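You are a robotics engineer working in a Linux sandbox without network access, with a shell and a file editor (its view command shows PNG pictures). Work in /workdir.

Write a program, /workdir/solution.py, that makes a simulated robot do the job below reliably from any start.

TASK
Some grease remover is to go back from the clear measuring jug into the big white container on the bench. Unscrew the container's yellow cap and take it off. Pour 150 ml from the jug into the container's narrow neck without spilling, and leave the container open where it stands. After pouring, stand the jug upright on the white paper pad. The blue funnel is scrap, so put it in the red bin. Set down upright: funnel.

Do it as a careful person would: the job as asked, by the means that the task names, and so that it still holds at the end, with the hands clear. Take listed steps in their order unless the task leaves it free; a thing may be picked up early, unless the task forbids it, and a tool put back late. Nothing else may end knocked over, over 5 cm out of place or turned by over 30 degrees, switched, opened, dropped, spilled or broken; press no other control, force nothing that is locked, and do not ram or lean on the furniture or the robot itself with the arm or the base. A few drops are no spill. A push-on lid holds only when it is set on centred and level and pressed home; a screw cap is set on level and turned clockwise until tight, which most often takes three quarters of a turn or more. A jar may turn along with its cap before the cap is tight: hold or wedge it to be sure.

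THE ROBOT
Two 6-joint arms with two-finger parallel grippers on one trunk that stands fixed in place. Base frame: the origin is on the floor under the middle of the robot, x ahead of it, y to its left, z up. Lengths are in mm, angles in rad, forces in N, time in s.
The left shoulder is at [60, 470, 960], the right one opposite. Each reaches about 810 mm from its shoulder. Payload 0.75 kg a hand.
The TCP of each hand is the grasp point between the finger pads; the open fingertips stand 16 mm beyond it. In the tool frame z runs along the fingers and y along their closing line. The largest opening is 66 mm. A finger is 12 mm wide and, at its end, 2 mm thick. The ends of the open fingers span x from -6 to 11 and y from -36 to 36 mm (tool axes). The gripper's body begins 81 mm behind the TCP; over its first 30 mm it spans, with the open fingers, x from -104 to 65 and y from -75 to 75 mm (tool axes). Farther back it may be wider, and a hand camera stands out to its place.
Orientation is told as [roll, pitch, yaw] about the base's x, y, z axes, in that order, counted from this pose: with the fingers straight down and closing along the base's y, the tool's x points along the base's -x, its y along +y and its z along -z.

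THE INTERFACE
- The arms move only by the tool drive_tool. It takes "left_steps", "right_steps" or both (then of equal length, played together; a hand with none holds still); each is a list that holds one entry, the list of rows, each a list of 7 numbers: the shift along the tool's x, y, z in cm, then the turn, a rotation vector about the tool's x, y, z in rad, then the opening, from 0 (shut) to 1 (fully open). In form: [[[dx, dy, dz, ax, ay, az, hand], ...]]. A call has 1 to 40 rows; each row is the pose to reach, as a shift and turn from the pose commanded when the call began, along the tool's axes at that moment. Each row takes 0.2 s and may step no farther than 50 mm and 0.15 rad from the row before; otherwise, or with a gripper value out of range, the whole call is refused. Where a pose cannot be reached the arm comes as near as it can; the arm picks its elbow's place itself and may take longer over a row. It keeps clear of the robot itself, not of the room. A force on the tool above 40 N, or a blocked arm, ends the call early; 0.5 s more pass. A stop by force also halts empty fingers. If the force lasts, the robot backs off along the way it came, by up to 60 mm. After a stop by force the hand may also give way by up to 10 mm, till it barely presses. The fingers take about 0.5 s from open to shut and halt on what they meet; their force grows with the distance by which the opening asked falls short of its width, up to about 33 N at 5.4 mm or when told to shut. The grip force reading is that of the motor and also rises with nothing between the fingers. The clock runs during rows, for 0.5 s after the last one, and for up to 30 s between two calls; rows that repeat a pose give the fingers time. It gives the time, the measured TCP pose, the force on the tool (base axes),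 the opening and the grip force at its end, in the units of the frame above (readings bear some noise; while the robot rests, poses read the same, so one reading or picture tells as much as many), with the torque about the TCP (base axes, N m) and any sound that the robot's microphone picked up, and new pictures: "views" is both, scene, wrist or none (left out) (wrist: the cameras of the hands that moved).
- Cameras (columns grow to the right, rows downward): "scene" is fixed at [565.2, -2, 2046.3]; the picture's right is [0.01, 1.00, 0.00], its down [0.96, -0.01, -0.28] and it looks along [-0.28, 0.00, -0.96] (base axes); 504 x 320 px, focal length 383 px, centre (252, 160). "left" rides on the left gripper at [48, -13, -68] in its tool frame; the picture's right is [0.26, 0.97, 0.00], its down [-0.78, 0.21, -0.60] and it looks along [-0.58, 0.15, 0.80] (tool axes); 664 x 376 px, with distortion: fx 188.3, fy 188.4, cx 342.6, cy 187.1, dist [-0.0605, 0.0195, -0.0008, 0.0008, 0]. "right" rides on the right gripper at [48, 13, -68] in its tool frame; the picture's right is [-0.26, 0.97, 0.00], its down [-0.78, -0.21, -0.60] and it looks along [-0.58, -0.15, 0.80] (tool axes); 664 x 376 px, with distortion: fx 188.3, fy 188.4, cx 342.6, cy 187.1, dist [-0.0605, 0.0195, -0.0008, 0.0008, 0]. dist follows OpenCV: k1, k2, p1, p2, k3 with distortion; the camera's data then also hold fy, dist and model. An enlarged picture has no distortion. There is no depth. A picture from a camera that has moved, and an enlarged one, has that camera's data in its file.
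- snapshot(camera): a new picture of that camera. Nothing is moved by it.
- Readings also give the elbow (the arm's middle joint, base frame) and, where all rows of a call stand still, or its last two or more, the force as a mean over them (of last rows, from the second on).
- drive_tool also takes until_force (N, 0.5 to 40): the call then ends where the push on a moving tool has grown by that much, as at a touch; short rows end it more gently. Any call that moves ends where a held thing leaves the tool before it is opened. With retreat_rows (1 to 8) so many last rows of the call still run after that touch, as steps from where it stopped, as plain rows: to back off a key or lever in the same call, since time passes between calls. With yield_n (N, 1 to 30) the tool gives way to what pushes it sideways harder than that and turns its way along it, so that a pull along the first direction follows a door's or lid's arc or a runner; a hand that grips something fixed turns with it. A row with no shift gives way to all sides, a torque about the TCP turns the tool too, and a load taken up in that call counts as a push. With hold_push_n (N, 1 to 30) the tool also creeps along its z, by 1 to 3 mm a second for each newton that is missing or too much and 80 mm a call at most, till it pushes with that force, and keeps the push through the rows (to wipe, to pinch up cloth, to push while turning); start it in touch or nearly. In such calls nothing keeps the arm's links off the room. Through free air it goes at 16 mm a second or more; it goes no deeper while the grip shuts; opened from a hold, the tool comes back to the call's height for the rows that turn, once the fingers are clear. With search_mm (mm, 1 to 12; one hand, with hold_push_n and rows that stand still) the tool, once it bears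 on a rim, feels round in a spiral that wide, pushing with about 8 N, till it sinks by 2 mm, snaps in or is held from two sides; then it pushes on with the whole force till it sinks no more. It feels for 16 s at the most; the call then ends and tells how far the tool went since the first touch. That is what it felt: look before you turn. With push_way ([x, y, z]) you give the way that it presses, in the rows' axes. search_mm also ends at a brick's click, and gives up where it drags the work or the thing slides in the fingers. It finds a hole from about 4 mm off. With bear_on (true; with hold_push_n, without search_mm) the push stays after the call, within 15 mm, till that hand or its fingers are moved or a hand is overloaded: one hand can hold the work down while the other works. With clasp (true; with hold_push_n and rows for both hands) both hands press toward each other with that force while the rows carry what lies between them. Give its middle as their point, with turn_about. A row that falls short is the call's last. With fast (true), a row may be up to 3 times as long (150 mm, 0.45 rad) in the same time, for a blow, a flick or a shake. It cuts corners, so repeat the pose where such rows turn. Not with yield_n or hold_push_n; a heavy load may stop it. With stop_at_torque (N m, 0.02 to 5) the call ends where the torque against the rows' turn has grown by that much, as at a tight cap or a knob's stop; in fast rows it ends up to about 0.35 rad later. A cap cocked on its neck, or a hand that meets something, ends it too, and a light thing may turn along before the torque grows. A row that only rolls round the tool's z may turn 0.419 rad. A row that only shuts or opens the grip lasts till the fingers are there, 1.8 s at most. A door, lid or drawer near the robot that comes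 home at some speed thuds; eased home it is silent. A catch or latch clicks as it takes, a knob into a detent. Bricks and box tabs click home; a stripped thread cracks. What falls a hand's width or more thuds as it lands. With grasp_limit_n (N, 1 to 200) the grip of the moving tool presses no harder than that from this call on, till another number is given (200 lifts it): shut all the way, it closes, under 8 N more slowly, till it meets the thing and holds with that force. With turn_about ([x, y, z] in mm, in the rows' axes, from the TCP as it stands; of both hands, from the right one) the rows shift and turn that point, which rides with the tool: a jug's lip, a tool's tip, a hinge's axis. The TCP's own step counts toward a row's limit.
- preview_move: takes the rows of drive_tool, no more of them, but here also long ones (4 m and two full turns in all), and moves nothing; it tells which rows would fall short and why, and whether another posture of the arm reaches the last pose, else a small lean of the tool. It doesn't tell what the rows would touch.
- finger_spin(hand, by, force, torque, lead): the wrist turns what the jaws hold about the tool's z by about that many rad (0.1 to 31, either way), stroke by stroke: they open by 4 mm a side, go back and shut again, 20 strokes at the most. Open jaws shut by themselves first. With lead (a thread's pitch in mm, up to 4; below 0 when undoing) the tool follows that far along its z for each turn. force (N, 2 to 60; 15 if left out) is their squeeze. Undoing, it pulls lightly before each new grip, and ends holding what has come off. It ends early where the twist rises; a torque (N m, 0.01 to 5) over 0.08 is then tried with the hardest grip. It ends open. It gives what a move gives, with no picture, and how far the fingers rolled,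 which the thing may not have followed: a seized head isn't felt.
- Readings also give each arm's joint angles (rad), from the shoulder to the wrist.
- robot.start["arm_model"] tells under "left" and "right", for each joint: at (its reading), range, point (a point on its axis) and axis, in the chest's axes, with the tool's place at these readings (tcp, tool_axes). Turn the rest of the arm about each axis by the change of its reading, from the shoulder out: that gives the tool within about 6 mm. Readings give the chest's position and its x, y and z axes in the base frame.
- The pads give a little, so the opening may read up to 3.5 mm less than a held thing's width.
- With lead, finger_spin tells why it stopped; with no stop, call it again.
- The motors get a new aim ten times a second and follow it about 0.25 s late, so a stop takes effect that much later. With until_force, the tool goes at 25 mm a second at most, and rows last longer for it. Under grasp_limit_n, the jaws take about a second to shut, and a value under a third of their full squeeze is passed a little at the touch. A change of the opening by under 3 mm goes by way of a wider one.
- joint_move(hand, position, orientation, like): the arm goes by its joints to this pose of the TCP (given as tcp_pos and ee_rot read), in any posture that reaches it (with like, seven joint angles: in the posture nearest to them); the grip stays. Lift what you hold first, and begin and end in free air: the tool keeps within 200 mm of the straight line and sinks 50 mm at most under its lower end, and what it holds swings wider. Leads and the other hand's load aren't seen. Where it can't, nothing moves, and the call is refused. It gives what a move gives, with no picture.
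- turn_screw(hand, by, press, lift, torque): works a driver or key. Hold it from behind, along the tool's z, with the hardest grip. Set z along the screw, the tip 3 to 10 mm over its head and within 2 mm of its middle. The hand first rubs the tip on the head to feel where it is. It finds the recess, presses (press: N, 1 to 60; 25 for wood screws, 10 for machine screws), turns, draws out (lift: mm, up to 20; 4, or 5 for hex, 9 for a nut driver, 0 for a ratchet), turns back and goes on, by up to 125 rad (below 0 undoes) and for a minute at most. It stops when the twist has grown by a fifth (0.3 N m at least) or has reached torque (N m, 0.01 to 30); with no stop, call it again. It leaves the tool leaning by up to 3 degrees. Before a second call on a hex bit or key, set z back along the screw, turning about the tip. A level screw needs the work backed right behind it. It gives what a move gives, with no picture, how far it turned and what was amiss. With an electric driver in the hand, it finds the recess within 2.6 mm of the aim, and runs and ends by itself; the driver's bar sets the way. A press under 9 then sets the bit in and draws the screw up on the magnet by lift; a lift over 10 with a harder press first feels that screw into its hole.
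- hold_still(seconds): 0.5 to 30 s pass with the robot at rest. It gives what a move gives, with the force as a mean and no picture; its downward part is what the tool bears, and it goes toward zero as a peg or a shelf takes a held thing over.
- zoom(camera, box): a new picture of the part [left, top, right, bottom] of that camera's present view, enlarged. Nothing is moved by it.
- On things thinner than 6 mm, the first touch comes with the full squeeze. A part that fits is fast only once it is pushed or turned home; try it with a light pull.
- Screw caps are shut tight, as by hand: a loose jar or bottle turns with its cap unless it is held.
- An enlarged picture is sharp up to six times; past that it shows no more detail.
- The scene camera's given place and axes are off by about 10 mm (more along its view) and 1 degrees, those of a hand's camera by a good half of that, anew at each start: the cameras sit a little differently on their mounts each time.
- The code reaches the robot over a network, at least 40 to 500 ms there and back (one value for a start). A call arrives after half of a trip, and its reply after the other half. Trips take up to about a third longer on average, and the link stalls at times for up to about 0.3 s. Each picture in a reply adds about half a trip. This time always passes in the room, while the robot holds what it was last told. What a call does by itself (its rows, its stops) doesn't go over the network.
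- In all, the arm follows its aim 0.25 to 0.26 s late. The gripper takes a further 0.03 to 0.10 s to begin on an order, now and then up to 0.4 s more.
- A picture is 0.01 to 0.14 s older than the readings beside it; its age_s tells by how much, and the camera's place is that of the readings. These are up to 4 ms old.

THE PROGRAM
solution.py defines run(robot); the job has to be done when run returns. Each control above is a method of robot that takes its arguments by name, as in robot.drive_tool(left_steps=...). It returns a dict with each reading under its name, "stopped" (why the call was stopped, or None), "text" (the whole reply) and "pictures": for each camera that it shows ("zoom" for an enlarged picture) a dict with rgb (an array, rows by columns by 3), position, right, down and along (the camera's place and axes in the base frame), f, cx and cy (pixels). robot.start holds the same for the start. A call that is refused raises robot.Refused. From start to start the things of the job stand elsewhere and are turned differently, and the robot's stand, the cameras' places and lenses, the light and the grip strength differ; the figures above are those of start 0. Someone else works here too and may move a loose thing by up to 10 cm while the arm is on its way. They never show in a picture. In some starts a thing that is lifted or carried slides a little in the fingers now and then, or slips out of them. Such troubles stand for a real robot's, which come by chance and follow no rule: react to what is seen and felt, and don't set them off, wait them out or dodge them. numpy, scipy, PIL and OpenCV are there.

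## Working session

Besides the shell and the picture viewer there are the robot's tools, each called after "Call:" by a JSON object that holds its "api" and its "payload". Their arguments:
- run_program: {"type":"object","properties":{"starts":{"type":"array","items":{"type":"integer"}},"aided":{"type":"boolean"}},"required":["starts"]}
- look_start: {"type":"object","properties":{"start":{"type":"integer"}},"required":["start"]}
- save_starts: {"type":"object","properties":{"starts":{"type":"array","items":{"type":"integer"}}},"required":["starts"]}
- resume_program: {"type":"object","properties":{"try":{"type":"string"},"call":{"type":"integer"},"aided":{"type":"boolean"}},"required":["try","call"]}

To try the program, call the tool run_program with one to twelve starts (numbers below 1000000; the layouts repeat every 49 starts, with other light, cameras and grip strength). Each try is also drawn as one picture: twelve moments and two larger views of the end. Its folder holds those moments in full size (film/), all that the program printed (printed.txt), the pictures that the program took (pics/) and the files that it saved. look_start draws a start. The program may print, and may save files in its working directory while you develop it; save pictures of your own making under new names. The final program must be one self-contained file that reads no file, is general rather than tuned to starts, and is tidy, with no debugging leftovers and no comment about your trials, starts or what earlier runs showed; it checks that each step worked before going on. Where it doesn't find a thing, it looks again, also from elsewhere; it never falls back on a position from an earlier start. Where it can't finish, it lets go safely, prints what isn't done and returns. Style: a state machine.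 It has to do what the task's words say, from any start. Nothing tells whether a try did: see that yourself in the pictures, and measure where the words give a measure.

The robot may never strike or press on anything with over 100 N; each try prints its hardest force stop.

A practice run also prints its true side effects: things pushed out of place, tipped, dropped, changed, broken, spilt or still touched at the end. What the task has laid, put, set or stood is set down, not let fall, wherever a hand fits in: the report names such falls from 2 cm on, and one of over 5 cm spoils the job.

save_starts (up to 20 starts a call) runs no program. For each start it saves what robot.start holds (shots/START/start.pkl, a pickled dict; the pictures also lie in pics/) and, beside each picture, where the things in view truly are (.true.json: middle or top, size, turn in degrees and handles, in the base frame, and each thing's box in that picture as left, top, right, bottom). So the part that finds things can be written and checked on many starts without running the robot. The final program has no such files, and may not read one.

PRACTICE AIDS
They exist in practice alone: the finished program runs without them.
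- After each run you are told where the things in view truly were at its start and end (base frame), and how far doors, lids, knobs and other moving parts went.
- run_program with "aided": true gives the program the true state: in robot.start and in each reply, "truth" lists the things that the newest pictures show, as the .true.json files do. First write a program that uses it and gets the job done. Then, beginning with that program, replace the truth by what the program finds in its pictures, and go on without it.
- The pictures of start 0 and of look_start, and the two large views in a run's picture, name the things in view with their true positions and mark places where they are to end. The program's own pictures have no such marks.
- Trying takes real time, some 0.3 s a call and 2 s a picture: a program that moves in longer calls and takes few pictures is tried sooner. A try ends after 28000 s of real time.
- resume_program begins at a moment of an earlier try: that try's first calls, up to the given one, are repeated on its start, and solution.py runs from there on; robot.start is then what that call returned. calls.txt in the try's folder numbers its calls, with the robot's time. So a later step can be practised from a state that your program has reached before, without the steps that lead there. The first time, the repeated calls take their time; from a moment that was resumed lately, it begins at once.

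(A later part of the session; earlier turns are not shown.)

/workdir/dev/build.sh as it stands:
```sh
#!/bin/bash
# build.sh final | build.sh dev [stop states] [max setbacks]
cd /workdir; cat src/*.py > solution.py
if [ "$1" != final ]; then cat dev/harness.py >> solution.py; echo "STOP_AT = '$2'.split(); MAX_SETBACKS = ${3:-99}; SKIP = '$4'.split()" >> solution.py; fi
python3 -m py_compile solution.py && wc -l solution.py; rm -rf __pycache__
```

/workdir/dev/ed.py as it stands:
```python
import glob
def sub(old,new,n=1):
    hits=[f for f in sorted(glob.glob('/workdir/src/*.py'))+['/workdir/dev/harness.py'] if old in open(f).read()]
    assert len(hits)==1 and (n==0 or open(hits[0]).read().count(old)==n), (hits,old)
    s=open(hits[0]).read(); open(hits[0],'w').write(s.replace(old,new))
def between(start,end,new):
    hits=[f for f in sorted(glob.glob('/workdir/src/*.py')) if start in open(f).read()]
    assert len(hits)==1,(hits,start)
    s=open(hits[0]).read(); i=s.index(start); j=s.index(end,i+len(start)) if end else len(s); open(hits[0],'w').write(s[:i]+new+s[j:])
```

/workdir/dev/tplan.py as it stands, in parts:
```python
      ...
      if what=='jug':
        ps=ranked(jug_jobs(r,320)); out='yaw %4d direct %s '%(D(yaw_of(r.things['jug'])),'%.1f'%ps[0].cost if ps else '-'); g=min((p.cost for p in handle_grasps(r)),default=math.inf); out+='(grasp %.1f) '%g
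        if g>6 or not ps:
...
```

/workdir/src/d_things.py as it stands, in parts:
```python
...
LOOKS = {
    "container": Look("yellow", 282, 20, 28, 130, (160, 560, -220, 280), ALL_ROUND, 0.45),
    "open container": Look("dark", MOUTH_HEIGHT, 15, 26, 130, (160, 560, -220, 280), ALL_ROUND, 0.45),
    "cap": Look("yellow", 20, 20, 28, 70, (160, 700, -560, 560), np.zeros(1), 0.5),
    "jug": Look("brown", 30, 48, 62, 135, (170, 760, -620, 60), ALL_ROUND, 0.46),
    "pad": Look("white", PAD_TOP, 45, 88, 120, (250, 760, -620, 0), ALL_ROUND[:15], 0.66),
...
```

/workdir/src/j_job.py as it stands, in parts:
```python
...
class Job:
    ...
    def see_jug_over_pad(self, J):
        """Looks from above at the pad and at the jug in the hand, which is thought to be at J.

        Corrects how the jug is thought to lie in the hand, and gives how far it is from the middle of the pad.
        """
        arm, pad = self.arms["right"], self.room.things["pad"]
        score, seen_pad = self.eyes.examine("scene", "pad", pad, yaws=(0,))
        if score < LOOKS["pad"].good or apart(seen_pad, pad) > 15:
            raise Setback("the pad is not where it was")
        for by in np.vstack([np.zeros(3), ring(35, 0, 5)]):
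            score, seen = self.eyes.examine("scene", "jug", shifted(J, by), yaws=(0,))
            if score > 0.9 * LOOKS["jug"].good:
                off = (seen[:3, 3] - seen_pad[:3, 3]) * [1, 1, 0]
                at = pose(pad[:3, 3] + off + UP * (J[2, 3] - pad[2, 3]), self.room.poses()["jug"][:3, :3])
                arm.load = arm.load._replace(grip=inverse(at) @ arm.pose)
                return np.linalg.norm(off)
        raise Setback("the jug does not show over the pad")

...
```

```bash
cd /workdir; sed -i 's/jug_jobs(r,320)/jug_jobs(r)/g' dev/tplan.py; python3 - <<'E'
exec(open('/workdir/dev/ed.py').read())
sub('score > 0.9 * LOOKS["jug"].good','score > 0.85 * LOOKS["jug"].good')
E
(python3 dev/tplan.py open "range(39)" > /tmp/o.txt &  python3 dev/tplan.py jug "range(39)" > /tmp/j.txt; wait); cut -c1-150 /tmp/o.txt; cut -c1-150 /tmp/j.txt
```

```text
 0 right yaw -164 cost 3.9 hold (-168, 20) bend 1.55 | turn (-102, 45) stroke 0.95 cost 3.0 bend 1.14 | cap [350. 225.] 0.8 routes 34 25 20 2.2s
 1 left yaw 90 cost 3.8 hold (180, 20) bend 2.12 | turn (39, 39) stroke 0.95 cost 3.0 bend 1.10 | cap [ 382. -400.] 1.7 routes 34 29 26 1.8s
 2 left yaw 90 cost 4.0 hold (180, 20) bend 2.07 | turn (37, 39) stroke 0.95 cost 3.2 bend 1.06 | cap [ 374. -400.] 1.3 routes 34 29 25 1.6s
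 3 left yaw 90 cost 3.9 hold (180, 20) bend 1.73 | turn (29, 39) stroke 0.95 cost 3.1 bend 1.10 | cap [ 520. -400.] 1.3 routes 37 27 23 1.5s
 4 left yaw 90 cost 5.4 hold (180, 20) bend 2.23 | turn (48, 33) stroke 0.70 cost 4.4 bend 1.05 | cap [ 424. -300.] 1.0 routes 33 36 22 1.5s
 5 left yaw 90 cost 6.3 hold (180, 20) bend 1.76 | turn (37, 33) stroke 0.70 cost 4.9 bend 1.01 | cap [ 530. -200.] 1.4 routes 36 33 21 1.3s
 6 right yaw -92 cost 4.2 hold (180, 30) bend 2.10 | turn (-94, 39) stroke 0.95 cost 3.1 bend 1.09 | cap [298. 350.] 1.1 routes 34 31 26 1.4s
 7 left yaw 90 cost 4.0 hold (180, 20) bend 2.07 | turn (37, 39) stroke 0.95 cost 3.1 bend 1.06 | cap [ 473. -250.] 0.9 routes 34 29 21 1.8s
 8 left yaw 90 cost 3.9 hold (180, 20) bend 2.10 | turn (38, 39) stroke 0.95 cost 3.1 bend 1.08 | cap [ 489. -225.] 0.8 routes 34 29 19 1.8s
 9 left yaw 90 cost 3.8 hold (180, 20) bend 2.14 | turn (39, 39) stroke 0.95 cost 3.0 bend 1.11 | cap [ 300. -375.] 1.6 routes 34 29 26 1.7s
10 left yaw 90 cost 3.9 hold (180, 20) bend 1.88 | turn (32, 39) stroke 0.95 cost 3.1 bend 1.08 | cap [ 329. -175.] 0.8 routes 36 28 27 1.8s
11 left yaw 84 cost 8.5 hold (180, 20) bend 1.94 | turn (44, 33) stroke 0.70 cost 6.0 bend 0.94 | cap [ 529. -325.] 1.0 routes 36 36 25 1.3s
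12 left yaw 90 cost 3.6 hold (180, 20) bend 1.80 | turn (20, 39) stroke 1.30 cost 2.6 bend 1.05 | cap [ 464. -400.] 1.4 routes 37 27 23 1.4s
13 left yaw 94 cost 3.1 hold (-168, 20) bend 2.12 | turn (27, 45) stroke 1.30 cost 2.3 bend 1.19 | cap [ 470. -200.] 0.8 routes 31 27 20 1.9s
14 left yaw 90 cost 3.8 hold (180, 20) bend 2.11 | turn (38, 39) stroke 0.95 cost 3.1 bend 1.09 | cap [ 311. -375.] 1.7 routes 34 29 25 1.6s
15 right yaw -87 cost 4.0 hold (-168, 20) bend 1.43 | turn (-81, 39) stroke 0.95 cost 3.1 bend 1.08 | cap [399. 200.] 0.7 routes 42 28 23 1.2s
16 left yaw 59 cost 2.9 hold (180, 20) bend 1.23 | turn (23, 45) stroke 1.30 cost 2.2 bend 1.27 | cap [ 350. -400.] 1.3 routes 46 25 21 1.8s
17 left yaw 90 cost 4.6 hold (180, 20) bend 1.92 | turn (33, 33) stroke 0.95 cost 3.5 bend 1.07 | cap [ 492. -275.] 1.2 routes 35 29 22 1.6s
18 left yaw 74 cost 3.7 hold (180, 20) bend 1.75 | turn (36, 39) stroke 0.95 cost 3.0 bend 1.09 | cap [ 333. -300.] 1.9 routes 39 28 31 1.5s
19 right yaw -10 cost 5.1 hold (120, 20) bend 1.08 | turn (-97, 45) stroke 1.30 cost 2.3 bend 1.28 | cap [522. 250.] 1.9 routes 29 25 23 1.7s
20 left yaw 90 cost 3.8 hold (180, 20) bend 2.12 | turn (39, 39) stroke 0.95 cost 3.0 bend 1.10 | cap [ 306. -400.] 1.3 routes 34 29 25 1.6s
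21 right yaw -85 cost 3.0 hold (168, 20) bend 1.66 | turn (-114, 45) stroke 1.30 cost 2.3 bend 1.37 | cap [301. 325.] 1.0 routes 38 22 22 1.5s
22 left yaw 90 cost 4.6 hold (180, 20) bend 2.00 | turn (35, 33) stroke 0.95 cost 3.5 bend 1.13 | cap [ 344. -350.] 3.8 routes 35 29 51 1.8s
23 left yaw 90 cost 6.6 hold (180, 20) bend 2.14 | turn (46, 33) stroke 0.70 cost 5.0 bend 0.99 | cap [ 326. -300.] 2.9 routes 34 36 34 1.3s
24 right yaw -82 cost 3.2 hold (180, 30) bend 1.67 | turn (-118, 45) stroke 1.30 cost 2.2 bend 1.09 | cap [299. 400.] 1.7 routes 26 26 26 1.3s
25 right yaw -92 cost 3.5 hold (180, 30) bend 1.61 | turn (-112, 45) stroke 1.30 cost 2.3 bend 1.12 | cap [521. 250.] 2.8 routes 27 24 22 1.5s
26 left yaw 92 cost 10.8 hold (180, 20) bend 1.66 | turn (34, 27) stroke 0.70 cost 7.3 bend 0.96 | cap [ 452. -400.] 1.2 routes 37 35 26 1.0s
27 left yaw 90 cost 3.2 hold (-168, 20) bend 2.12 | turn (27, 45) stroke 1.30 cost 2.3 bend 1.13 | cap [ 449. -250.] 0.9 routes 32 27 18 1.6s
28 right yaw -104 cost 3.1 hold (180, 20) bend 2.03 | turn (-98, 45) stroke 1.30 cost 2.3 bend 1.20 | cap [498. 200.] 0.8 routes 32 27 24 1.8s
29 right yaw -94 cost 3.0 hold (168, 20) bend 1.93 | turn (-117, 45) stroke 1.30 cost 2.3 bend 1.16 | cap [300. 250.] 0.9 routes 33 25 25 1.7s
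30 left yaw 124 cost 4.0 hold (168, 20) bend 2.12 | turn (32, 39) stroke 0.95 cost 3.1 bend 1.07 | cap [ 521. -175.] 1.7 routes 30 28 18 1.7s
31 left yaw 90 cost 4.0 hold (180, 20) bend 2.08 | turn (37, 39) stroke 0.95 cost 3.1 bend 1.07 | cap [ 321. -375.] 1.7 routes 34 29 24 1.7s
32 left yaw -176 cost 4.4 hold (156, 20) bend 1.46 | turn (53, 45) stroke 0.95 cost 3.1 bend 1.08 | cap [ 427. -400.] 4.1 routes 42 28 32 2.3s
33 left yaw 90 cost 3.8 hold (180, 20) bend 2.12 | turn (39, 39) stroke 0.95 cost 3.0 bend 1.10 | cap [ 388. -350.] 1.1 routes 34 29 28 1.6s
34 left yaw 90 cost 9.0 hold (180, 20) bend 1.67 | turn (35, 27) stroke 0.70 cost 6.4 bend 1.06 | cap [ 404. -375.] 1.3 routes 37 29 25 1.2s
35 left yaw 90 cost 3.3 hold (180, 20) bend 1.85 | turn (22, 39) stroke 1.30 cost 2.5 bend 1.09 | cap [ 435. -400.] 2.6 routes 36 27 28 1.7s
36 left yaw 90 cost 3.9 hold (180, 20) bend 2.08 | turn (38, 39) stroke 0.95 cost 3.1 bend 1.07 | cap [ 513. -175.] 2.5 routes 34 29 21 1.7s
37 left yaw 90 cost 5.3 hold (180, 20) bend 1.72 | turn (29, 33) stroke 0.95 cost 3.9 bend 1.02 | cap [ 504. -400.] 1.5 routes 37 29 27 1.6s
38 left yaw 90 cost 3.5 hold (180, 20) bend 1.81 | turn (21, 39) stroke 1.30 cost 2.5 bend 1.06 | cap [ 342. -175.] 1.3 routes 37 28 28 1.6s
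 0 yaw  -72 direct 8.6 (grasp 3.0) | cost 8.6 dip 18 psi 140 pour 4.4 bend 1.15 q4 0.18 place -70 0.0 routes [31, 22, 18, 12] 1.1s
 1 yaw   91 direct - (grasp inf) turn -91 cost 6.5 dip 90 | cost 5.9 dip 10 psi 130 pour 2.9 bend 1.40 q4 0.18 place -60 0.1 routes [35, 22, 15, 15] 1
 2 yaw  -90 direct 6.9 (grasp 4.0) | cost 6.9 dip 18 psi 150 pour 2.7 bend 1.20 q4 0.17 place -80 0.0 routes [34, 21, 23, 17] 0.9s
 3 yaw   81 direct - (grasp inf) turn -81 cost 7.1 dip 65 | cost 8.3 dip 10 psi 150 pour 5.2 bend 1.10 q4 0.16 place -70 0.2 routes [37, 22, 14, 16] 1
 4 yaw  -90 direct 8.7 (grasp 4.5) | cost 8.7 dip 18 psi 150 pour 4.1 bend 1.10 q4 0.21 place -60 0.0 routes [37, 20, 23, 13] 1.3s
 5 yaw  -84 direct 11.4 (grasp 2.7) | cost 11.4 dip 18 psi 140 pour 7.3 bend 1.05 q4 0.23 place -90 0.1 routes [32, 20, 23, 20] 1.0s
 6 yaw    7 direct 3.6 (grasp 2.8) | cost 3.6 dip 10 psi 160 pour 0.5 bend 1.40 q4 0.33 place -80 0.2 routes [37, 24, 14, 22] 1.6s
 7 yaw -108 direct 7.8 (grasp 4.8) | cost 7.8 dip 18 psi 150 pour 2.7 bend 1.20 q4 0.17 place -130 0.4 routes [37, 21, 22, 24] 1.2s
 8 yaw  -90 direct - (grasp inf) turn 46 cost 6.0 dip 90 | cost 6.0 dip 10 psi 120 pour 3.1 bend 1.36 q4 0.46 place -90 0.1 routes [31, 22, 15, 22] 1.
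 9 yaw   21 direct 5.8 (grasp 3.0) | cost 5.8 dip 10 psi 130 pour 2.7 bend 1.41 q4 0.19 place -120 0.2 routes [20, 22, 16, 19] 1.2s
10 yaw   20 direct 7.7 (grasp 3.0) | cost 7.7 dip 18 psi 140 pour 3.5 bend 1.29 q4 0.16 place -80 0.0 routes [19, 22, 15, 15] 1.5s
11 yaw  -48 direct 9.1 (grasp 2.9) | cost 9.1 dip 10 psi 130 pour 5.9 bend 1.12 q4 0.17 place -70 0.3 routes [32, 20, 16, 15] 0.9s
12 yaw  -85 direct - (grasp inf) turn 41 cost 5.9 dip 90 | cost 6.6 dip 10 psi 150 pour 3.6 bend 1.19 q4 0.12 place -70 0.2 routes [31, 22, 16, 14] 1.
13 yaw -100 direct - (grasp inf) turn 78 cost 6.4 dip 90 | cost 4.0 dip 10 psi 160 pour 1.1 bend 1.32 q4 0.23 place -80 0.1 routes [32, 21, 17, 20] 1.
14 yaw  147 direct - (grasp inf) turn 103 cost 6.5 dip 90 | cost 6.1 dip 10 psi 130 pour 3.1 bend 1.40 q4 0.17 place -130 0.2 routes [34, 22, 16, 20] 
15 yaw   98 direct - (grasp inf) turn 152 cost 7.0 dip 90 | cost 8.9 dip 18 psi 140 pour 4.8 bend 1.18 q4 0.18 place -80 0.0 routes [34, 22, 21, 16] 1
16 yaw    0 direct 3.4 (grasp 2.8) | cost 3.4 dip 10 psi 160 pour 0.5 bend 1.29 q4 0.36 place -90 0.1 routes [35, 23, 15, 20] 1.0s
17 yaw  -90 direct 8.0 (grasp 2.7) | cost 8.0 dip 18 psi 140 pour 4.0 bend 1.18 q4 0.18 place -100 0.0 routes [33, 22, 21, 22] 1.3s
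18 yaw   -2 direct 6.5 (grasp 2.8) | cost 6.5 dip 10 psi 120 pour 3.6 bend 1.38 q4 0.39 place -80 0.1 routes [38, 22, 16, 18] 1.2s
19 yaw  -94 direct 9.1 (grasp 6.1) turn 50 cost 6.0 dip 90 | cost 6.5 dip 10 psi 120 pour 3.1 bend 1.35 q4 0.44 place -120 0.6 routes [31, 22, 14, 12]
20 yaw  -90 direct 6.6 (grasp 4.2) | cost 6.6 dip 18 psi 150 pour 2.3 bend 1.27 q4 0.16 place -90 0.0 routes [36, 20, 25, 21] 1.0s
21 yaw  126 direct - (grasp inf) turn -126 cost 7.4 dip 65 | cost 8.2 dip 10 psi 130 pour 5.2 bend 1.08 q4 0.33 place -80 0.1 routes [38, 21, 15, 20] 
22 yaw   85 direct - (grasp inf) turn -107 cost 6.7 dip 90 | cost 6.9 dip 10 psi 120 pour 3.9 bend 1.32 q4 0.39 place -80 0.2 routes [34, 23, 14, 20] 
23 yaw  108 direct - (grasp inf) turn -130 cost 7.4 dip 65 | cost 6.8 dip 10 psi 130 pour 3.9 bend 1.17 q4 0.23 place -70 0.2 routes [35, 20, 14, 21] 
24 yaw  -90 direct 6.9 (grasp 4.5) | cost 6.9 dip 18 psi 150 pour 2.3 bend 1.25 q4 0.16 place -70 0.1 routes [37, 20, 23, 18] 1.3s
25 yaw  -90 direct 7.4 (grasp 2.8) | cost 7.4 dip 10 psi 130 pour 4.5 bend 1.22 q4 0.15 place -100 0.1 routes [34, 20, 14, 17] 1.4s
26 yaw  -50 direct 23.3 (grasp 2.9) | cost 23.3 dip 10 psi 140 pour 15.5 bend 0.92 q4 0.12 place -80 0.0 routes [16, 21, 16, 15] 0.7s
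27 yaw  -85 direct - (grasp inf) turn 63 cost 6.2 dip 90 | cost 4.2 dip 10 psi 160 pour 1.3 bend 1.28 q4 0.22 place -90 0.1 routes [32, 21, 17, 24] 1.
28 yaw  166 direct - (grasp inf) turn 150 cost 6.9 dip 90 | cost 6.2 dip 10 psi 120 pour 3.2 bend 1.43 q4 0.39 place -70 0.2 routes [31, 23, 14, 17] 1
29 yaw  -85 direct 9.7 (grasp 7.1) turn 63 cost 6.2 dip 90 | cost 5.4 dip 10 psi 130 pour 2.5 bend 1.34 q4 0.21 place -80 0.1 routes [33, 22, 14, 19] 
30 yaw -179 direct - (grasp inf) turn 135 cost 6.7 dip 90 | cost 7.5 dip 18 psi 140 pour 3.5 bend 1.28 q4 0.16 place -90 0.0 routes [31, 23, 18, 17] 1
31 yaw -170 direct - (grasp inf) turn 126 cost 6.8 dip 90 | cost 6.1 dip 10 psi 120 pour 3.2 bend 1.36 q4 0.44 place -80 0.1 routes [32, 22, 14, 19] 1
32 yaw  143 direct - (grasp inf) turn 173 cost 7.1 dip 90 | cost 4.0 dip 10 psi 160 pour 1.1 bend 1.22 q4 0.33 place -80 0.2 routes [30, 23, 17, 17] 1
33 yaw   88 direct - (grasp inf) turn -88 cost 7.0 dip 65 | cost 6.1 dip 10 psi 130 pour 3.0 bend 1.40 q4 0.18 place -80 0.1 routes [18, 22, 14, 13] 1
34 yaw   13 direct 14.8 (grasp 2.9) | cost 14.8 dip 10 psi 140 pour 11.8 bend 1.04 q4 0.09 place -100 0.1 routes [20, 21, 15, 20] 1.0s
35 yaw  103 direct - (grasp inf) turn -103 cost 6.7 dip 90 | cost 6.5 dip 10 psi 150 pour 3.4 bend 1.26 q4 0.09 place -70 0.2 routes [36, 21, 15, 15] 
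36 yaw  -82 direct - (grasp inf) turn 38 cost 6.1 dip 90 | cost 6.1 dip 10 psi 120 pour 3.2 bend 1.36 q4 0.45 place -80 0.1 routes [31, 22, 15, 18] 1.
37 yaw  157 direct - (grasp inf) turn 93 cost 6.4 dip 90 | cost 10.2 dip 18 psi 140 pour 6.1 bend 1.10 q4 0.21 place -80 0.1 routes [32, 21, 20, 15] 1
38 yaw   -9 direct 6.4 (grasp 2.9) | cost 6.4 dip 10 psi 150 pour 3.4 bend 1.22 q4 0.11 place -100 0.1 routes [35, 22, 15, 24] 1.0s
```

```bash
cd /workdir; dev/build.sh dev "" 6
```

```text
2075 solution.py
```

Call:
{"api": "run_program", "payload": {"starts": [17,18,19,21,22,23,24,25,27,28,29,32], "aided": true}}

```text
start 17: the program ran to its end; ended at 463 s after 275 calls; force stops 0; side effects: none; picture: runs/036_start17/film.png
truly, at the start (base frame, mm): grease remover container middle [354.0, 50.0, 941.0], turned 90.0 degrees; measuring jug middle [354.0, -215.0, 872.0], turned -90.0 degrees; inspection pad middle [482.0, -442.0, 804.0], turned 159.0 degrees; funnel middle [352.0, 228.0, 862.0], turned -91.0 degrees; reject bin top [509.0, 10.0, 804.0], turned 0.0 degrees; lid middle [354.0, 50.0, 1075.0], turned 90.0 degrees; steel ring middle [657.0, 490.0, 893.0], turned -20.0 degrees
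truly, at the end (base frame, mm): grease remover container middle [357.0, 48.0, 941.0], turned 90.0 degrees; measuring jug middle [481.0, -447.0, 881.0], turned -101.0 degrees; inspection pad middle [482.0, -442.0, 804.0], turned 159.0 degrees; funnel middle [500.0, 31.0, 866.0], turned -124.0 degrees; reject bin top [509.0, 10.0, 804.0], turned 0.0 degrees
truly, parts that move: height gauge lever turns from 0 (shut) to 60 (open) degrees: -0 at the start, -0 to -0 on the way, -0 at the end; gauge platen slides from 0 (shut) to 55 (open) mm: -0 at the start, -0 to -0 on the way, -0 at the end; height gauge zero button slides from 0 (shut) to 4 (open) mm: -0 at the start, -0 to -0 on the way, -0 at the end; tool drawer slides from 0 (shut) to 360 (open) mm: 0 at the start, 0 to 0 on the way, 0 at the end; air valve turns from 0 (shut) to 90 (open) degrees: 0 at the start, 0 to 0 on the way, 0 at the end; belt speed dial turns from 0 (shut) to 120 (open) degrees: 60 at the start, 60 to 60 on the way, 60 at the end; reset button slides from 0 (shut) to 4 (open) mm: -0 at the start, -0 to -0 on the way, -0 at the end; emergency stop button slides from 0 (shut) to 8 (open) mm: 0 at the start, 0 to 0 on the way, 0 at the end
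#211 take_funnel: Setback: the funnel is not where it was
Poured 156 ml
ml 305.82734391146386 150.09472431538808 real 1886

start 18: the program ran to its end; ended at 446 s after 259 calls; force stops 0; side effects: none; picture: runs/036_start18/film.png
truly, at the start (base frame, mm): grease remover container middle [318.0, 40.0, 941.0], turned 74.0 degrees; measuring jug middle [384.0, -172.0, 872.0], turned -2.0 degrees; inspection pad middle [465.0, -384.0, 804.0], turned -55.0 degrees; funnel middle [365.0, 255.0, 862.0], turned 24.0 degrees; reject bin top [505.0, 39.0, 804.0], turned 0.0 degrees; steel ring middle [607.0, 490.0, 893.0], turned -20.0 degrees; air valve middle [592.0, -450.0, 860.0], turned to 0.0 degrees (shut 0.0, open 90.0); lid middle [318.0, 40.0, 1075.0], turned 74.0 degrees
truly, at the end (base frame, mm): grease remover container middle [330.0, 35.0, 941.0], turned 83.0 degrees; measuring jug middle [471.0, -395.0, 881.0], turned -74.0 degrees; inspection pad middle [465.0, -384.0, 804.0], turned -55.0 degrees; funnel middle [509.0, 44.0, 866.0], turned -67.0 degrees
truly, parts that move: air valve turns from 0 (shut) to 90 (open) degrees: 0 at the start, 0 to 0 on the way, 0 at the end; height gauge lever turns from 0 (shut) to 60 (open) degrees: -0 at the start, -0 to -0 on the way, -0 at the end; gauge platen slides from 0 (shut) to 55 (open) mm: -0 at the start, -0 to -0 on the way, -0 at the end; height gauge zero button slides from 0 (shut) to 4 (open) mm: -0 at the start, -0 to -0 on the way, -0 at the end; tool drawer slides from 0 (shut) to 360 (open) mm: 0 at the start, 0 to 0 on the way, 0 at the end; belt speed dial turns from 0 (shut) to 120 (open) degrees: 60 at the start, 60 to 60 on the way, 60 at the end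; emergency stop button slides from 0 (shut) to 8 (open) mm: 0 at the start, 0 to 0 on the way, 0 at the end; reset button slides from 0 (shut) to 4 (open) mm: -0 at the start, -0 to -0 on the way, -0 at the end
Poured 147 ml
ml 307.08748284620725 160.0082455165523 real 1806

start 19: the program ran to its end; ended at 614 s after 321 calls; force stops 0; side effects: none; picture: runs/036_start19/film.png
truly, at the start (base frame, mm): grease remover container middle [307.0, 52.0, 941.0], turned -10.0 degrees; measuring jug middle [326.0, -275.0, 872.0], turned -94.0 degrees; inspection pad middle [526.0, -158.0, 804.0], turned -168.0 degrees; funnel middle [393.0, 319.0, 862.0], turned -36.0 degrees; reject bin top [505.0, 42.0, 804.0], turned 0.0 degrees; steel ring middle [607.0, 490.0, 893.0], turned -20.0 degrees; air valve middle [592.0, -450.0, 860.0], turned to 0.0 degrees (shut 0.0, open 90.0); lid middle [307.0, 52.0, 1075.0], turned -10.0 degrees
truly, at the end (base frame, mm): grease remover container middle [306.0, 42.0, 941.0], turned -2.0 degrees; measuring jug middle [532.0, -162.0, 881.0], turned -73.0 degrees; inspection pad middle [526.0, -158.0, 804.0], turned -168.0 degrees; funnel middle [384.0, 397.0, 862.0], turned -72.0 degrees; reject bin top [505.0, 64.0, 804.0], turned 1.0 degrees
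truly, parts that move: air valve turns from 0 (shut) to 90 (open) degrees: 0 at the start, 0 to 0 on the way, 0 at the end; height gauge lever turns from 0 (shut) to 60 (open) degrees: -0 at the start, -0 to -0 on the way, -0 at the end; gauge platen slides from 0 (shut) to 55 (open) mm: -0 at the start, -0 to -0 on the way, -0 at the end; tool drawer slides from 0 (shut) to 360 (open) mm: 0 at the start, 0 to 0 on the way, 0 at the end; gauge start button slides from 0 (shut) to 4 (open) mm: -0 at the start, -0 to -0 on the way, -0 at the end; height gauge zero button slides from 0 (shut) to 4 (open) mm: -0 at the start, -0 to -0 on the way, -0 at the end; mastering button slides from 0 (shut) to 4 (open) mm: -0 at the start, -0 to -0 on the way, -0 at the end; belt speed dial turns from 0 (shut) to 120 (open) degrees: 60 at the start, 60 to 60 on the way, 60 at the end
#220 bin_funnel: Setback: the funnel does not show in the hand
#245 bin_funnel: Setback: the bin is not where it was
#265 bin_funnel: Setback: the funnel does not show in the hand
#276 bin_funnel: Setback: no free way for the left arm
#291 bin_funnel: Setback: the funnel does not show in the hand
Not done: the funnel is not upright in the bin
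Poured 151 ml
ml 307.55828253174224 156.29962724746358 real 2146

start 21: the program ran to its end; ended at 489 s after 260 calls; force stops 0; side effects: none; picture: runs/036_start21/film.png
truly, at the start (base frame, mm): grease remover container middle [286.0, 128.0, 941.0], turned -85.0 degrees; measuring jug middle [307.0, -150.0, 872.0], turned 126.0 degrees; inspection pad middle [537.0, -283.0, 804.0], turned -17.0 degrees; funnel middle [514.0, 289.0, 862.0], turned -49.0 degrees; reject bin top [505.0, 42.0, 804.0], turned 0.0 degrees; lid middle [286.0, 128.0, 1075.0], turned -85.0 degrees; steel ring middle [607.0, 490.0, 893.0], turned -20.0 degrees; air valve middle [592.0, -450.0, 860.0], turned to 0.0 degrees (shut 0.0, open 90.0)
truly, at the end (base frame, mm): grease remover container middle [287.0, 129.0, 941.0], turned -84.0 degrees; measuring jug middle [541.0, -299.0, 881.0], turned -78.0 degrees; inspection pad middle [537.0, -283.0, 804.0], turned -17.0 degrees; funnel middle [504.0, 42.0, 866.0], turned -82.0 degrees
truly, parts that move: air valve turns from 0 (shut) to 90 (open) degrees: 0 at the start, 0 to 0 on the way, 0 at the end; height gauge lever turns from 0 (shut) to 60 (open) degrees: -0 at the start, -0 to -0 on the way, -0 at the end; tool drawer slides from 0 (shut) to 360 (open) mm: 0 at the start, 0 to 0 on the way, 0 at the end; gauge platen slides from 0 (shut) to 55 (open) mm: -0 at the start, -0 to -0 on the way, -0 at the end; mastering button slides from 0 (shut) to 4 (open) mm: -0 at the start, -0 to -0 on the way, -0 at the end; gauge start button slides from 0 (shut) to 4 (open) mm: -0 at the start, -0 to -0 on the way, -0 at the end; reset button slides from 0 (shut) to 4 (open) mm: -0 at the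 start, -0 to -0 on the way, -0 at the end; emergency stop button slides from 0 (shut) to 8 (open) mm: 0 at the start, 0 to 0 on the way, 0 at the end
Poured 159 ml
ml 307.2800183843743 147.95517634495988 real 1851

start 22: the program ran to its end; ended at 528 s after 258 calls; force stops 0; side effects: none; picture: runs/036_start22/film.png
truly, at the start (base frame, mm): grease remover container middle [329.0, 50.0, 941.0], turned 90.0 degrees; measuring jug middle [394.0, -229.0, 872.0], turned 85.0 degrees; inspection pad middle [449.0, -445.0, 804.0], turned -167.0 degrees; funnel middle [395.0, 341.0, 862.0], turned 36.0 degrees; reject bin top [484.0, 10.0, 804.0], turned 0.0 degrees; lid middle [329.0, 50.0, 1075.0], turned 90.0 degrees; steel ring middle [657.0, 490.0, 893.0], turned -20.0 degrees
truly, at the end (base frame, mm): grease remover container middle [333.0, 50.0, 941.0], turned 91.0 degrees; measuring jug middle [450.0, -460.0, 881.0], turned -88.0 degrees; inspection pad middle [449.0, -445.0, 804.0], turned -167.0 degrees; funnel middle [490.0, 40.0, 866.0], turned 47.0 degrees; reject bin top [484.0, 10.0, 804.0], turned 0.0 degrees; lid middle [349.0, -345.0, 811.0], turned 37.0 degrees
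truly, parts that move: height gauge lever turns from 0 (shut) to 60 (open) degrees: -0 at the start, -0 to -0 on the way, -0 at the end; gauge platen slides from 0 (shut) to 55 (open) mm: -0 at the start, -0 to -0 on the way, -0 at the end; tool drawer slides from 0 (shut) to 360 (open) mm: 0 at the start, 0 to 0 on the way, 0 at the end; air valve turns from 0 (shut) to 90 (open) degrees: 0 at the start, 0 to 0 on the way, 0 at the end; belt speed dial turns from 0 (shut) to 120 (open) degrees: 60 at the start, 60 to 60 on the way, 60 at the end; emergency stop button slides from 0 (shut) to 8 (open) mm: 0 at the start, 0 to 0 on the way, 0 at the end; reset button slides from 0 (shut) to 4 (open) mm: -0 at the start, -0 to -0 on the way, -0 at the end; height gauge zero button slides from 0 (shut) to 4 (open) mm: -0 at the start, -0 to -0 on the way, -0 at the end
Poured 147 ml
ml 306.8915489188273 159.9014109012552 real 1818

start 23: the program ran to its end; ended at 525 s after 291 calls; force stops 0; side effects: none; picture: runs/036_start23/film.png
truly, at the start (base frame, mm): grease remover container middle [311.0, 100.0, 941.0], turned 90.0 degrees; measuring jug middle [394.0, -172.0, 872.0], turned 108.0 degrees; inspection pad middle [429.0, -397.0, 804.0], turned -93.0 degrees; funnel middle [362.0, 379.0, 862.0], turned 71.0 degrees; reject bin top [466.0, 60.0, 804.0], turned 0.0 degrees; lid middle [311.0, 100.0, 1075.0], turned 90.0 degrees; steel ring middle [607.0, 540.0, 893.0], turned -20.0 degrees; air valve middle [592.0, -400.0, 860.0], turned to 0.0 degrees (shut 0.0, open 90.0)
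truly, at the end (base frame, mm): grease remover container middle [312.0, 99.0, 941.0], turned 90.0 degrees; measuring jug middle [467.0, -346.0, 881.0], turned -82.0 degrees; inspection pad middle [458.0, -327.0, 804.0], turned -93.0 degrees; funnel middle [454.0, 56.0, 866.0], turned -136.0 degrees; reject bin top [466.0, 60.0, 804.0], turned 0.0 degrees
truly, parts that move: air valve turns from 0 (shut) to 90 (open) degrees: 0 at the start, 0 to 0 on the way, 0 at the end; height gauge lever turns from 0 (shut) to 60 (open) degrees: -0 at the start, -0 to -0 on the way, -0 at the end; gauge platen slides from 0 (shut) to 55 (open) mm: -0 at the start, -0 to -0 on the way, -0 at the end; height gauge zero button slides from 0 (shut) to 4 (open) mm: -0 at the start, -0 to -0 on the way, -0 at the end; tool drawer slides from 0 (shut) to 360 (open) mm: 0 at the start, 0 to 0 on the way, 0 at the end; belt speed dial turns from 0 (shut) to 120 (open) degrees: 60 at the start, 60 to 60 on the way, 60 at the end; emergency stop button slides from 0 (shut) to 8 (open) mm: 0 at the start, 0 to 0 on the way, 0 at the end; reset button slides from 0 (shut) to 4 (open) mm: -0 at the start, -0 to -0 on the way, -0 at the end
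Poured 156 ml
ml 304.4042606085901 148.1030010148427 real 1924

start 24: the program ran to its end; ended at 437 s after 237 calls; force stops 0; side effects: none; picture: runs/036_start24/film.png
truly, at the start (base frame, mm): grease remover container middle [295.0, 51.0, 941.0], turned -82.0 degrees; measuring jug middle [284.0, -170.0, 872.0], turned -90.0 degrees; inspection pad middle [418.0, -263.0, 804.0], turned 90.0 degrees; funnel middle [397.0, 290.0, 862.0], turned -28.0 degrees; reject bin top [471.0, 10.0, 804.0], turned 0.0 degrees; steel ring middle [607.0, 490.0, 893.0], turned -20.0 degrees; air valve middle [592.0, -450.0, 860.0], turned to 0.0 degrees (shut 0.0, open 90.0); lid middle [295.0, 51.0, 1075.0], turned -82.0 degrees
truly, at the end (base frame, mm): grease remover container middle [293.0, 50.0, 941.0], turned -77.0 degrees; measuring jug middle [426.0, -270.0, 881.0], turned -31.0 degrees; inspection pad middle [418.0, -263.0, 804.0], turned 90.0 degrees; funnel middle [482.0, 9.0, 866.0], turned -48.0 degrees; lid middle [325.0, 398.0, 811.0], turned -134.0 degrees
truly, parts that move: air valve turns from 0 (shut) to 90 (open) degrees: 0 at the start, 0 to 0 on the way, 0 at the end; height gauge lever turns from 0 (shut) to 60 (open) degrees: -0 at the start, -0 to -0 on the way, -0 at the end; tool drawer slides from 0 (shut) to 360 (open) mm: 0 at the start, 0 to 0 on the way, 0 at the end; gauge platen slides from 0 (shut) to 55 (open) mm: -0 at the start, -0 to -0 on the way, -0 at the end; height gauge zero button slides from 0 (shut) to 4 (open) mm: -0 at the start, -0 to -0 on the way, -0 at the end; gauge start button slides from 0 (shut) to 4 (open) mm: -0 at the start, -0 to -0 on the way, -0 at the end; mastering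 button slides from 0 (shut) to 4 (open) mm: -0 at the start, -0 to -0 on the way, -0 at the end; emergency stop button slides from 0 (shut) to 8 (open) mm: 0 at the start, 0 to 0 on the way, 0 at the end
Poured 147 ml
ml 307.11120244598123 160.11654215340715 real 1748

start 25: the program ran to its end; ended at 416 s after 239 calls; force stops 0; side effects: none; picture: runs/036_start25/film.png
truly, at the start (base frame, mm): grease remover container middle [331.0, 80.0, 941.0], turned -92.0 degrees; measuring jug middle [363.0, -165.0, 872.0], turned -90.0 degrees; inspection pad middle [535.0, -303.0, 804.0], turned -75.0 degrees; funnel middle [389.0, 303.0, 862.0], turned 148.0 degrees; reject bin top [518.0, 60.0, 804.0], turned 0.0 degrees; lid middle [331.0, 80.0, 1075.0], turned -92.0 degrees; steel ring middle [657.0, 540.0, 893.0], turned -20.0 degrees
truly, at the end (base frame, mm): grease remover container middle [324.0, 79.0, 941.0], turned -85.0 degrees; measuring jug middle [541.0, -318.0, 881.0], turned -87.0 degrees; inspection pad middle [535.0, -303.0, 804.0], turned -75.0 degrees; funnel middle [510.0, 87.0, 866.0], turned 134.0 degrees; lid middle [348.0, 416.0, 811.0], turned -169.0 degrees
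truly, parts that move: tool drawer slides from 0 (shut) to 360 (open) mm: 0 at the start, 0 to 0 on the way, 0 at the end; height gauge lever turns from 0 (shut) to 60 (open) degrees: -0 at the start, -0 to -0 on the way, -0 at the end; gauge platen slides from 0 (shut) to 55 (open) mm: -0 at the start, -0 to -0 on the way, -0 at the end; air valve turns from 0 (shut) to 90 (open) degrees: 0 at the start, 0 to 0 on the way, 0 at the end; mastering button slides from 0 (shut) to 4 (open) mm: -0 at the start, -0 to -0 on the way, -0 at the end; gauge start button slides from 0 (shut) to 4 (open) mm: -0 at the start, -0 to -0 on the way, -0 at the end; reset button slides from 0 (shut) to 4 (open) mm: -0 at the start, -0 to -0 on the way, -0 at the end; emergency stop button slides from 0 (shut) to 8 (open) mm: 0 at the start, 0 to 0 on the way, 0 at the end
Poured 147 ml
ml 307.23847252583914 160.05633740858238 real 1756

start 27: the program ran to its end; ended at 414 s after 264 calls; force stops 0; side effects: none; picture: runs/036_start27/film.png
truly, at the start (base frame, mm): grease remover container middle [284.0, 0.0, 941.0], turned 90.0 degrees; measuring jug middle [291.0, -298.0, 872.0], turned -85.0 degrees; inspection pad middle [462.0, -469.0, 804.0], turned -69.0 degrees; funnel middle [365.0, 198.0, 862.0], turned -30.0 degrees; reject bin top [439.0, -40.0, 804.0], turned 0.0 degrees; steel ring middle [607.0, 440.0, 893.0], turned -20.0 degrees; air valve middle [592.0, -500.0, 860.0], turned to 0.0 degrees (shut 0.0, open 90.0)
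truly, at the end (base frame, mm): grease remover container middle [285.0, -2.0, 941.0], turned 90.0 degrees; measuring jug middle [459.0, -484.0, 881.0], turned -91.0 degrees; inspection pad middle [462.0, -469.0, 804.0], turned -69.0 degrees; funnel middle [443.0, -25.0, 866.0], turned -61.0 degrees; reject bin top [439.0, -40.0, 804.0], turned 0.0 degrees
truly, parts that move: air valve turns from 0 (shut) to 90 (open) degrees: 0 at the start, 0 to 0 on the way, 0 at the end; height gauge lever turns from 0 (shut) to 60 (open) degrees: -0 at the start, -0 to -0 on the way, -0 at the end; gauge platen slides from 0 (shut) to 55 (open) mm: -0 at the start, -0 to -0 on the way, -0 at the end; tool drawer slides from 0 (shut) to 360 (open) mm: 0 at the start, 0 to 0 on the way, 0 at the end; reset button slides from 0 (shut) to 4 (open) mm: -0 at the start, -0 to -0 on the way, -0 at the end; belt speed dial turns from 0 (shut) to 120 (open) degrees: 60 at the start, 60 to 60 on the way, 60 at the end; emergency stop button slides from 0 (shut) to 8 (open) mm: 0 at the start, 0 to 0 on the way, 0 at the end; gauge start button slides from 0 (shut) to 4 (open) mm: -0 at the start, -0 to -0 on the way, -0 at the end
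Poured 153 ml
ml 309.58199619917013 156.97036817927224 real 1785

start 28: the program ran to its end; ended at 554 s after 381 calls; force stops 0; side effects: none; picture: runs/036_start28/film.png
truly, at the start (base frame, mm): grease remover container middle [308.0, 29.0, 941.0], turned -104.0 degrees; measuring jug middle [323.0, -245.0, 872.0], turned 166.0 degrees; inspection pad middle [518.0, -268.0, 804.0], turned 175.0 degrees; funnel middle [344.0, 232.0, 862.0], turned 16.0 degrees; reject bin top [505.0, -19.0, 804.0], turned 0.0 degrees; steel ring middle [607.0, 440.0, 893.0], turned -20.0 degrees; air valve middle [592.0, -500.0, 860.0], turned to 0.0 degrees (shut 0.0, open 90.0); lid middle [308.0, 29.0, 1075.0], turned -104.0 degrees
truly, at the end (base frame, mm): grease remover container middle [307.0, 31.0, 941.0], turned -103.0 degrees; measuring jug middle [521.0, -278.0, 881.0], turned -81.0 degrees; inspection pad middle [518.0, -268.0, 804.0], turned 175.0 degrees; funnel middle [508.0, -2.0, 866.0], turned 56.0 degrees
truly, parts that move: air valve turns from 0 (shut) to 90 (open) degrees: 0 at the start, 0 to 0 on the way, 0 at the end; tool drawer slides from 0 (shut) to 360 (open) mm: 0 at the start, 0 to 0 on the way, 0 at the end; height gauge lever turns from 0 (shut) to 60 (open) degrees: -0 at the start, -0 to -0 on the way, -0 at the end; gauge platen slides from 0 (shut) to 55 (open) mm: -0 at the start, -0 to -0 on the way, -0 at the end; height gauge zero button slides from 0 (shut) to 4 (open) mm: -0 at the start, -0 to -0 on the way, -0 at the end; gauge start button slides from 0 (shut) to 4 (open) mm: -0 at the start, -0 to -0 on the way, -0 at the end; belt speed dial turns from 0 (shut) to 120 (open) degrees: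 60 at the start, 60 to 60 on the way, 60 at the end; emergency stop button slides from 0 (shut) to 8 (open) mm: 0 at the start, 0 to 0 on the way, 0 at the end
#237 pour: Setback: too little has been poured
Poured 156 ml
ml 305.5676368657805 149.5418494825976 real 2228

start 29: the program ran to its end; ended at 474 s after 260 calls; force stops 0; side effects: none; picture: runs/036_start29/film.png
truly, at the start (base frame, mm): grease remover container middle [293.0, 67.0, 941.0], turned -94.0 degrees; measuring jug middle [286.0, -237.0, 872.0], turned -85.0 degrees; inspection pad middle [445.0, -384.0, 804.0], turned 70.0 degrees; funnel middle [388.0, 373.0, 862.0], turned -82.0 degrees; reject bin top [465.0, 60.0, 804.0], turned 0.0 degrees; lid middle [293.0, 67.0, 1075.0], turned -94.0 degrees; steel ring middle [607.0, 540.0, 893.0], turned -20.0 degrees; air valve middle [592.0, -400.0, 860.0], turned to 0.0 degrees (shut 0.0, open 90.0)
truly, at the end (base frame, mm): grease remover container middle [294.0, 69.0, 941.0], turned -94.0 degrees; measuring jug middle [447.0, -400.0, 881.0], turned -81.0 degrees; inspection pad middle [445.0, -384.0, 804.0], turned 70.0 degrees; funnel middle [462.0, 61.0, 866.0], turned -118.0 degrees; reject bin top [465.0, 60.0, 804.0], turned 0.0 degrees
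truly, parts that move: air valve turns from 0 (shut) to 90 (open) degrees: 0 at the start, 0 to 0 on the way, 0 at the end; height gauge lever turns from 0 (shut) to 60 (open) degrees: -0 at the start, -0 to -0 on the way, -0 at the end; tool drawer slides from 0 (shut) to 360 (open) mm: 0 at the start, 0 to 0 on the way, 0 at the end; gauge platen slides from 0 (shut) to 55 (open) mm: -0 at the start, -0 to -0 on the way, -0 at the end; emergency stop button slides from 0 (shut) to 8 (open) mm: 0 at the start, 0 to 0 on the way, 0 at the end; belt speed dial turns from 0 (shut) to 120 (open) degrees: 60 at the start, 60 to 60 on the way, 60 at the end; reset button slides from 0 (shut) to 4 (open) mm: -0 at the start, -0 to -0 on the way, -0 at the end; mastering button slides from 0 (shut) to 4 (open) mm: -0 at the start, -0 to -0 on the way, -0 at the end
Poured 154 ml
ml 301.61014829426983 147.19905119014103 real 1845

start 32: the program ran to its end; ended at 487 s after 298 calls; force stops 0; side effects: none; picture: runs/036_start32/film.png
truly, at the start (base frame, mm): grease remover container middle [312.0, -29.0, 941.0], turned -176.0 degrees; measuring jug middle [352.0, -297.0, 872.0], turned 143.0 degrees; inspection pad middle [542.0, -302.0, 804.0], turned 78.0 degrees; funnel middle [457.0, 190.0, 862.0], turned -161.0 degrees; reject bin top [505.0, -27.0, 804.0], turned 0.0 degrees; steel ring middle [607.0, 490.0, 893.0], turned -20.0 degrees; air valve middle [592.0, -450.0, 860.0], turned to 0.0 degrees (shut 0.0, open 90.0); lid middle [312.0, -29.0, 1075.0], turned -176.0 degrees
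truly, at the end (base frame, mm): grease remover container middle [305.0, -32.0, 941.0], turned -175.0 degrees; measuring jug middle [542.0, -321.0, 881.0], turned -73.0 degrees; inspection pad middle [542.0, -302.0, 804.0], turned 78.0 degrees; funnel middle [488.0, -1.0, 866.0], turned 126.0 degrees; lid middle [432.0, -404.0, 811.0], turned 132.0 degrees
truly, parts that move: air valve turns from 0 (shut) to 90 (open) degrees: 0 at the start, 0 to 0 on the way, 0 at the end; tool drawer slides from 0 (shut) to 360 (open) mm: 0 at the start, 0 to 0 on the way, 0 at the end; height gauge lever turns from 0 (shut) to 60 (open) degrees: -0 at the start, -0 to -0 on the way, -0 at the end; gauge platen slides from 0 (shut) to 55 (open) mm: -0 at the start, -0 to -0 on the way, -0 at the end; emergency stop button slides from 0 (shut) to 8 (open) mm: 0 at the start, 0 to 0 on the way, 0 at the end; belt speed dial turns from 0 (shut) to 120 (open) degrees: 60 at the start, 60 to 60 on the way, 60 at the end; reset button slides from 0 (shut) to 4 (open) mm: -0 at the start, -0 to -0 on the way, -0 at the end; main switch turns from 0 (shut) to 90 (open) degrees: 90 at the start, 90 to 90 on the way, 90 at the end
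Poured 155 ml
ml 308.3285553812991 153.02080650136185 real 1828
```

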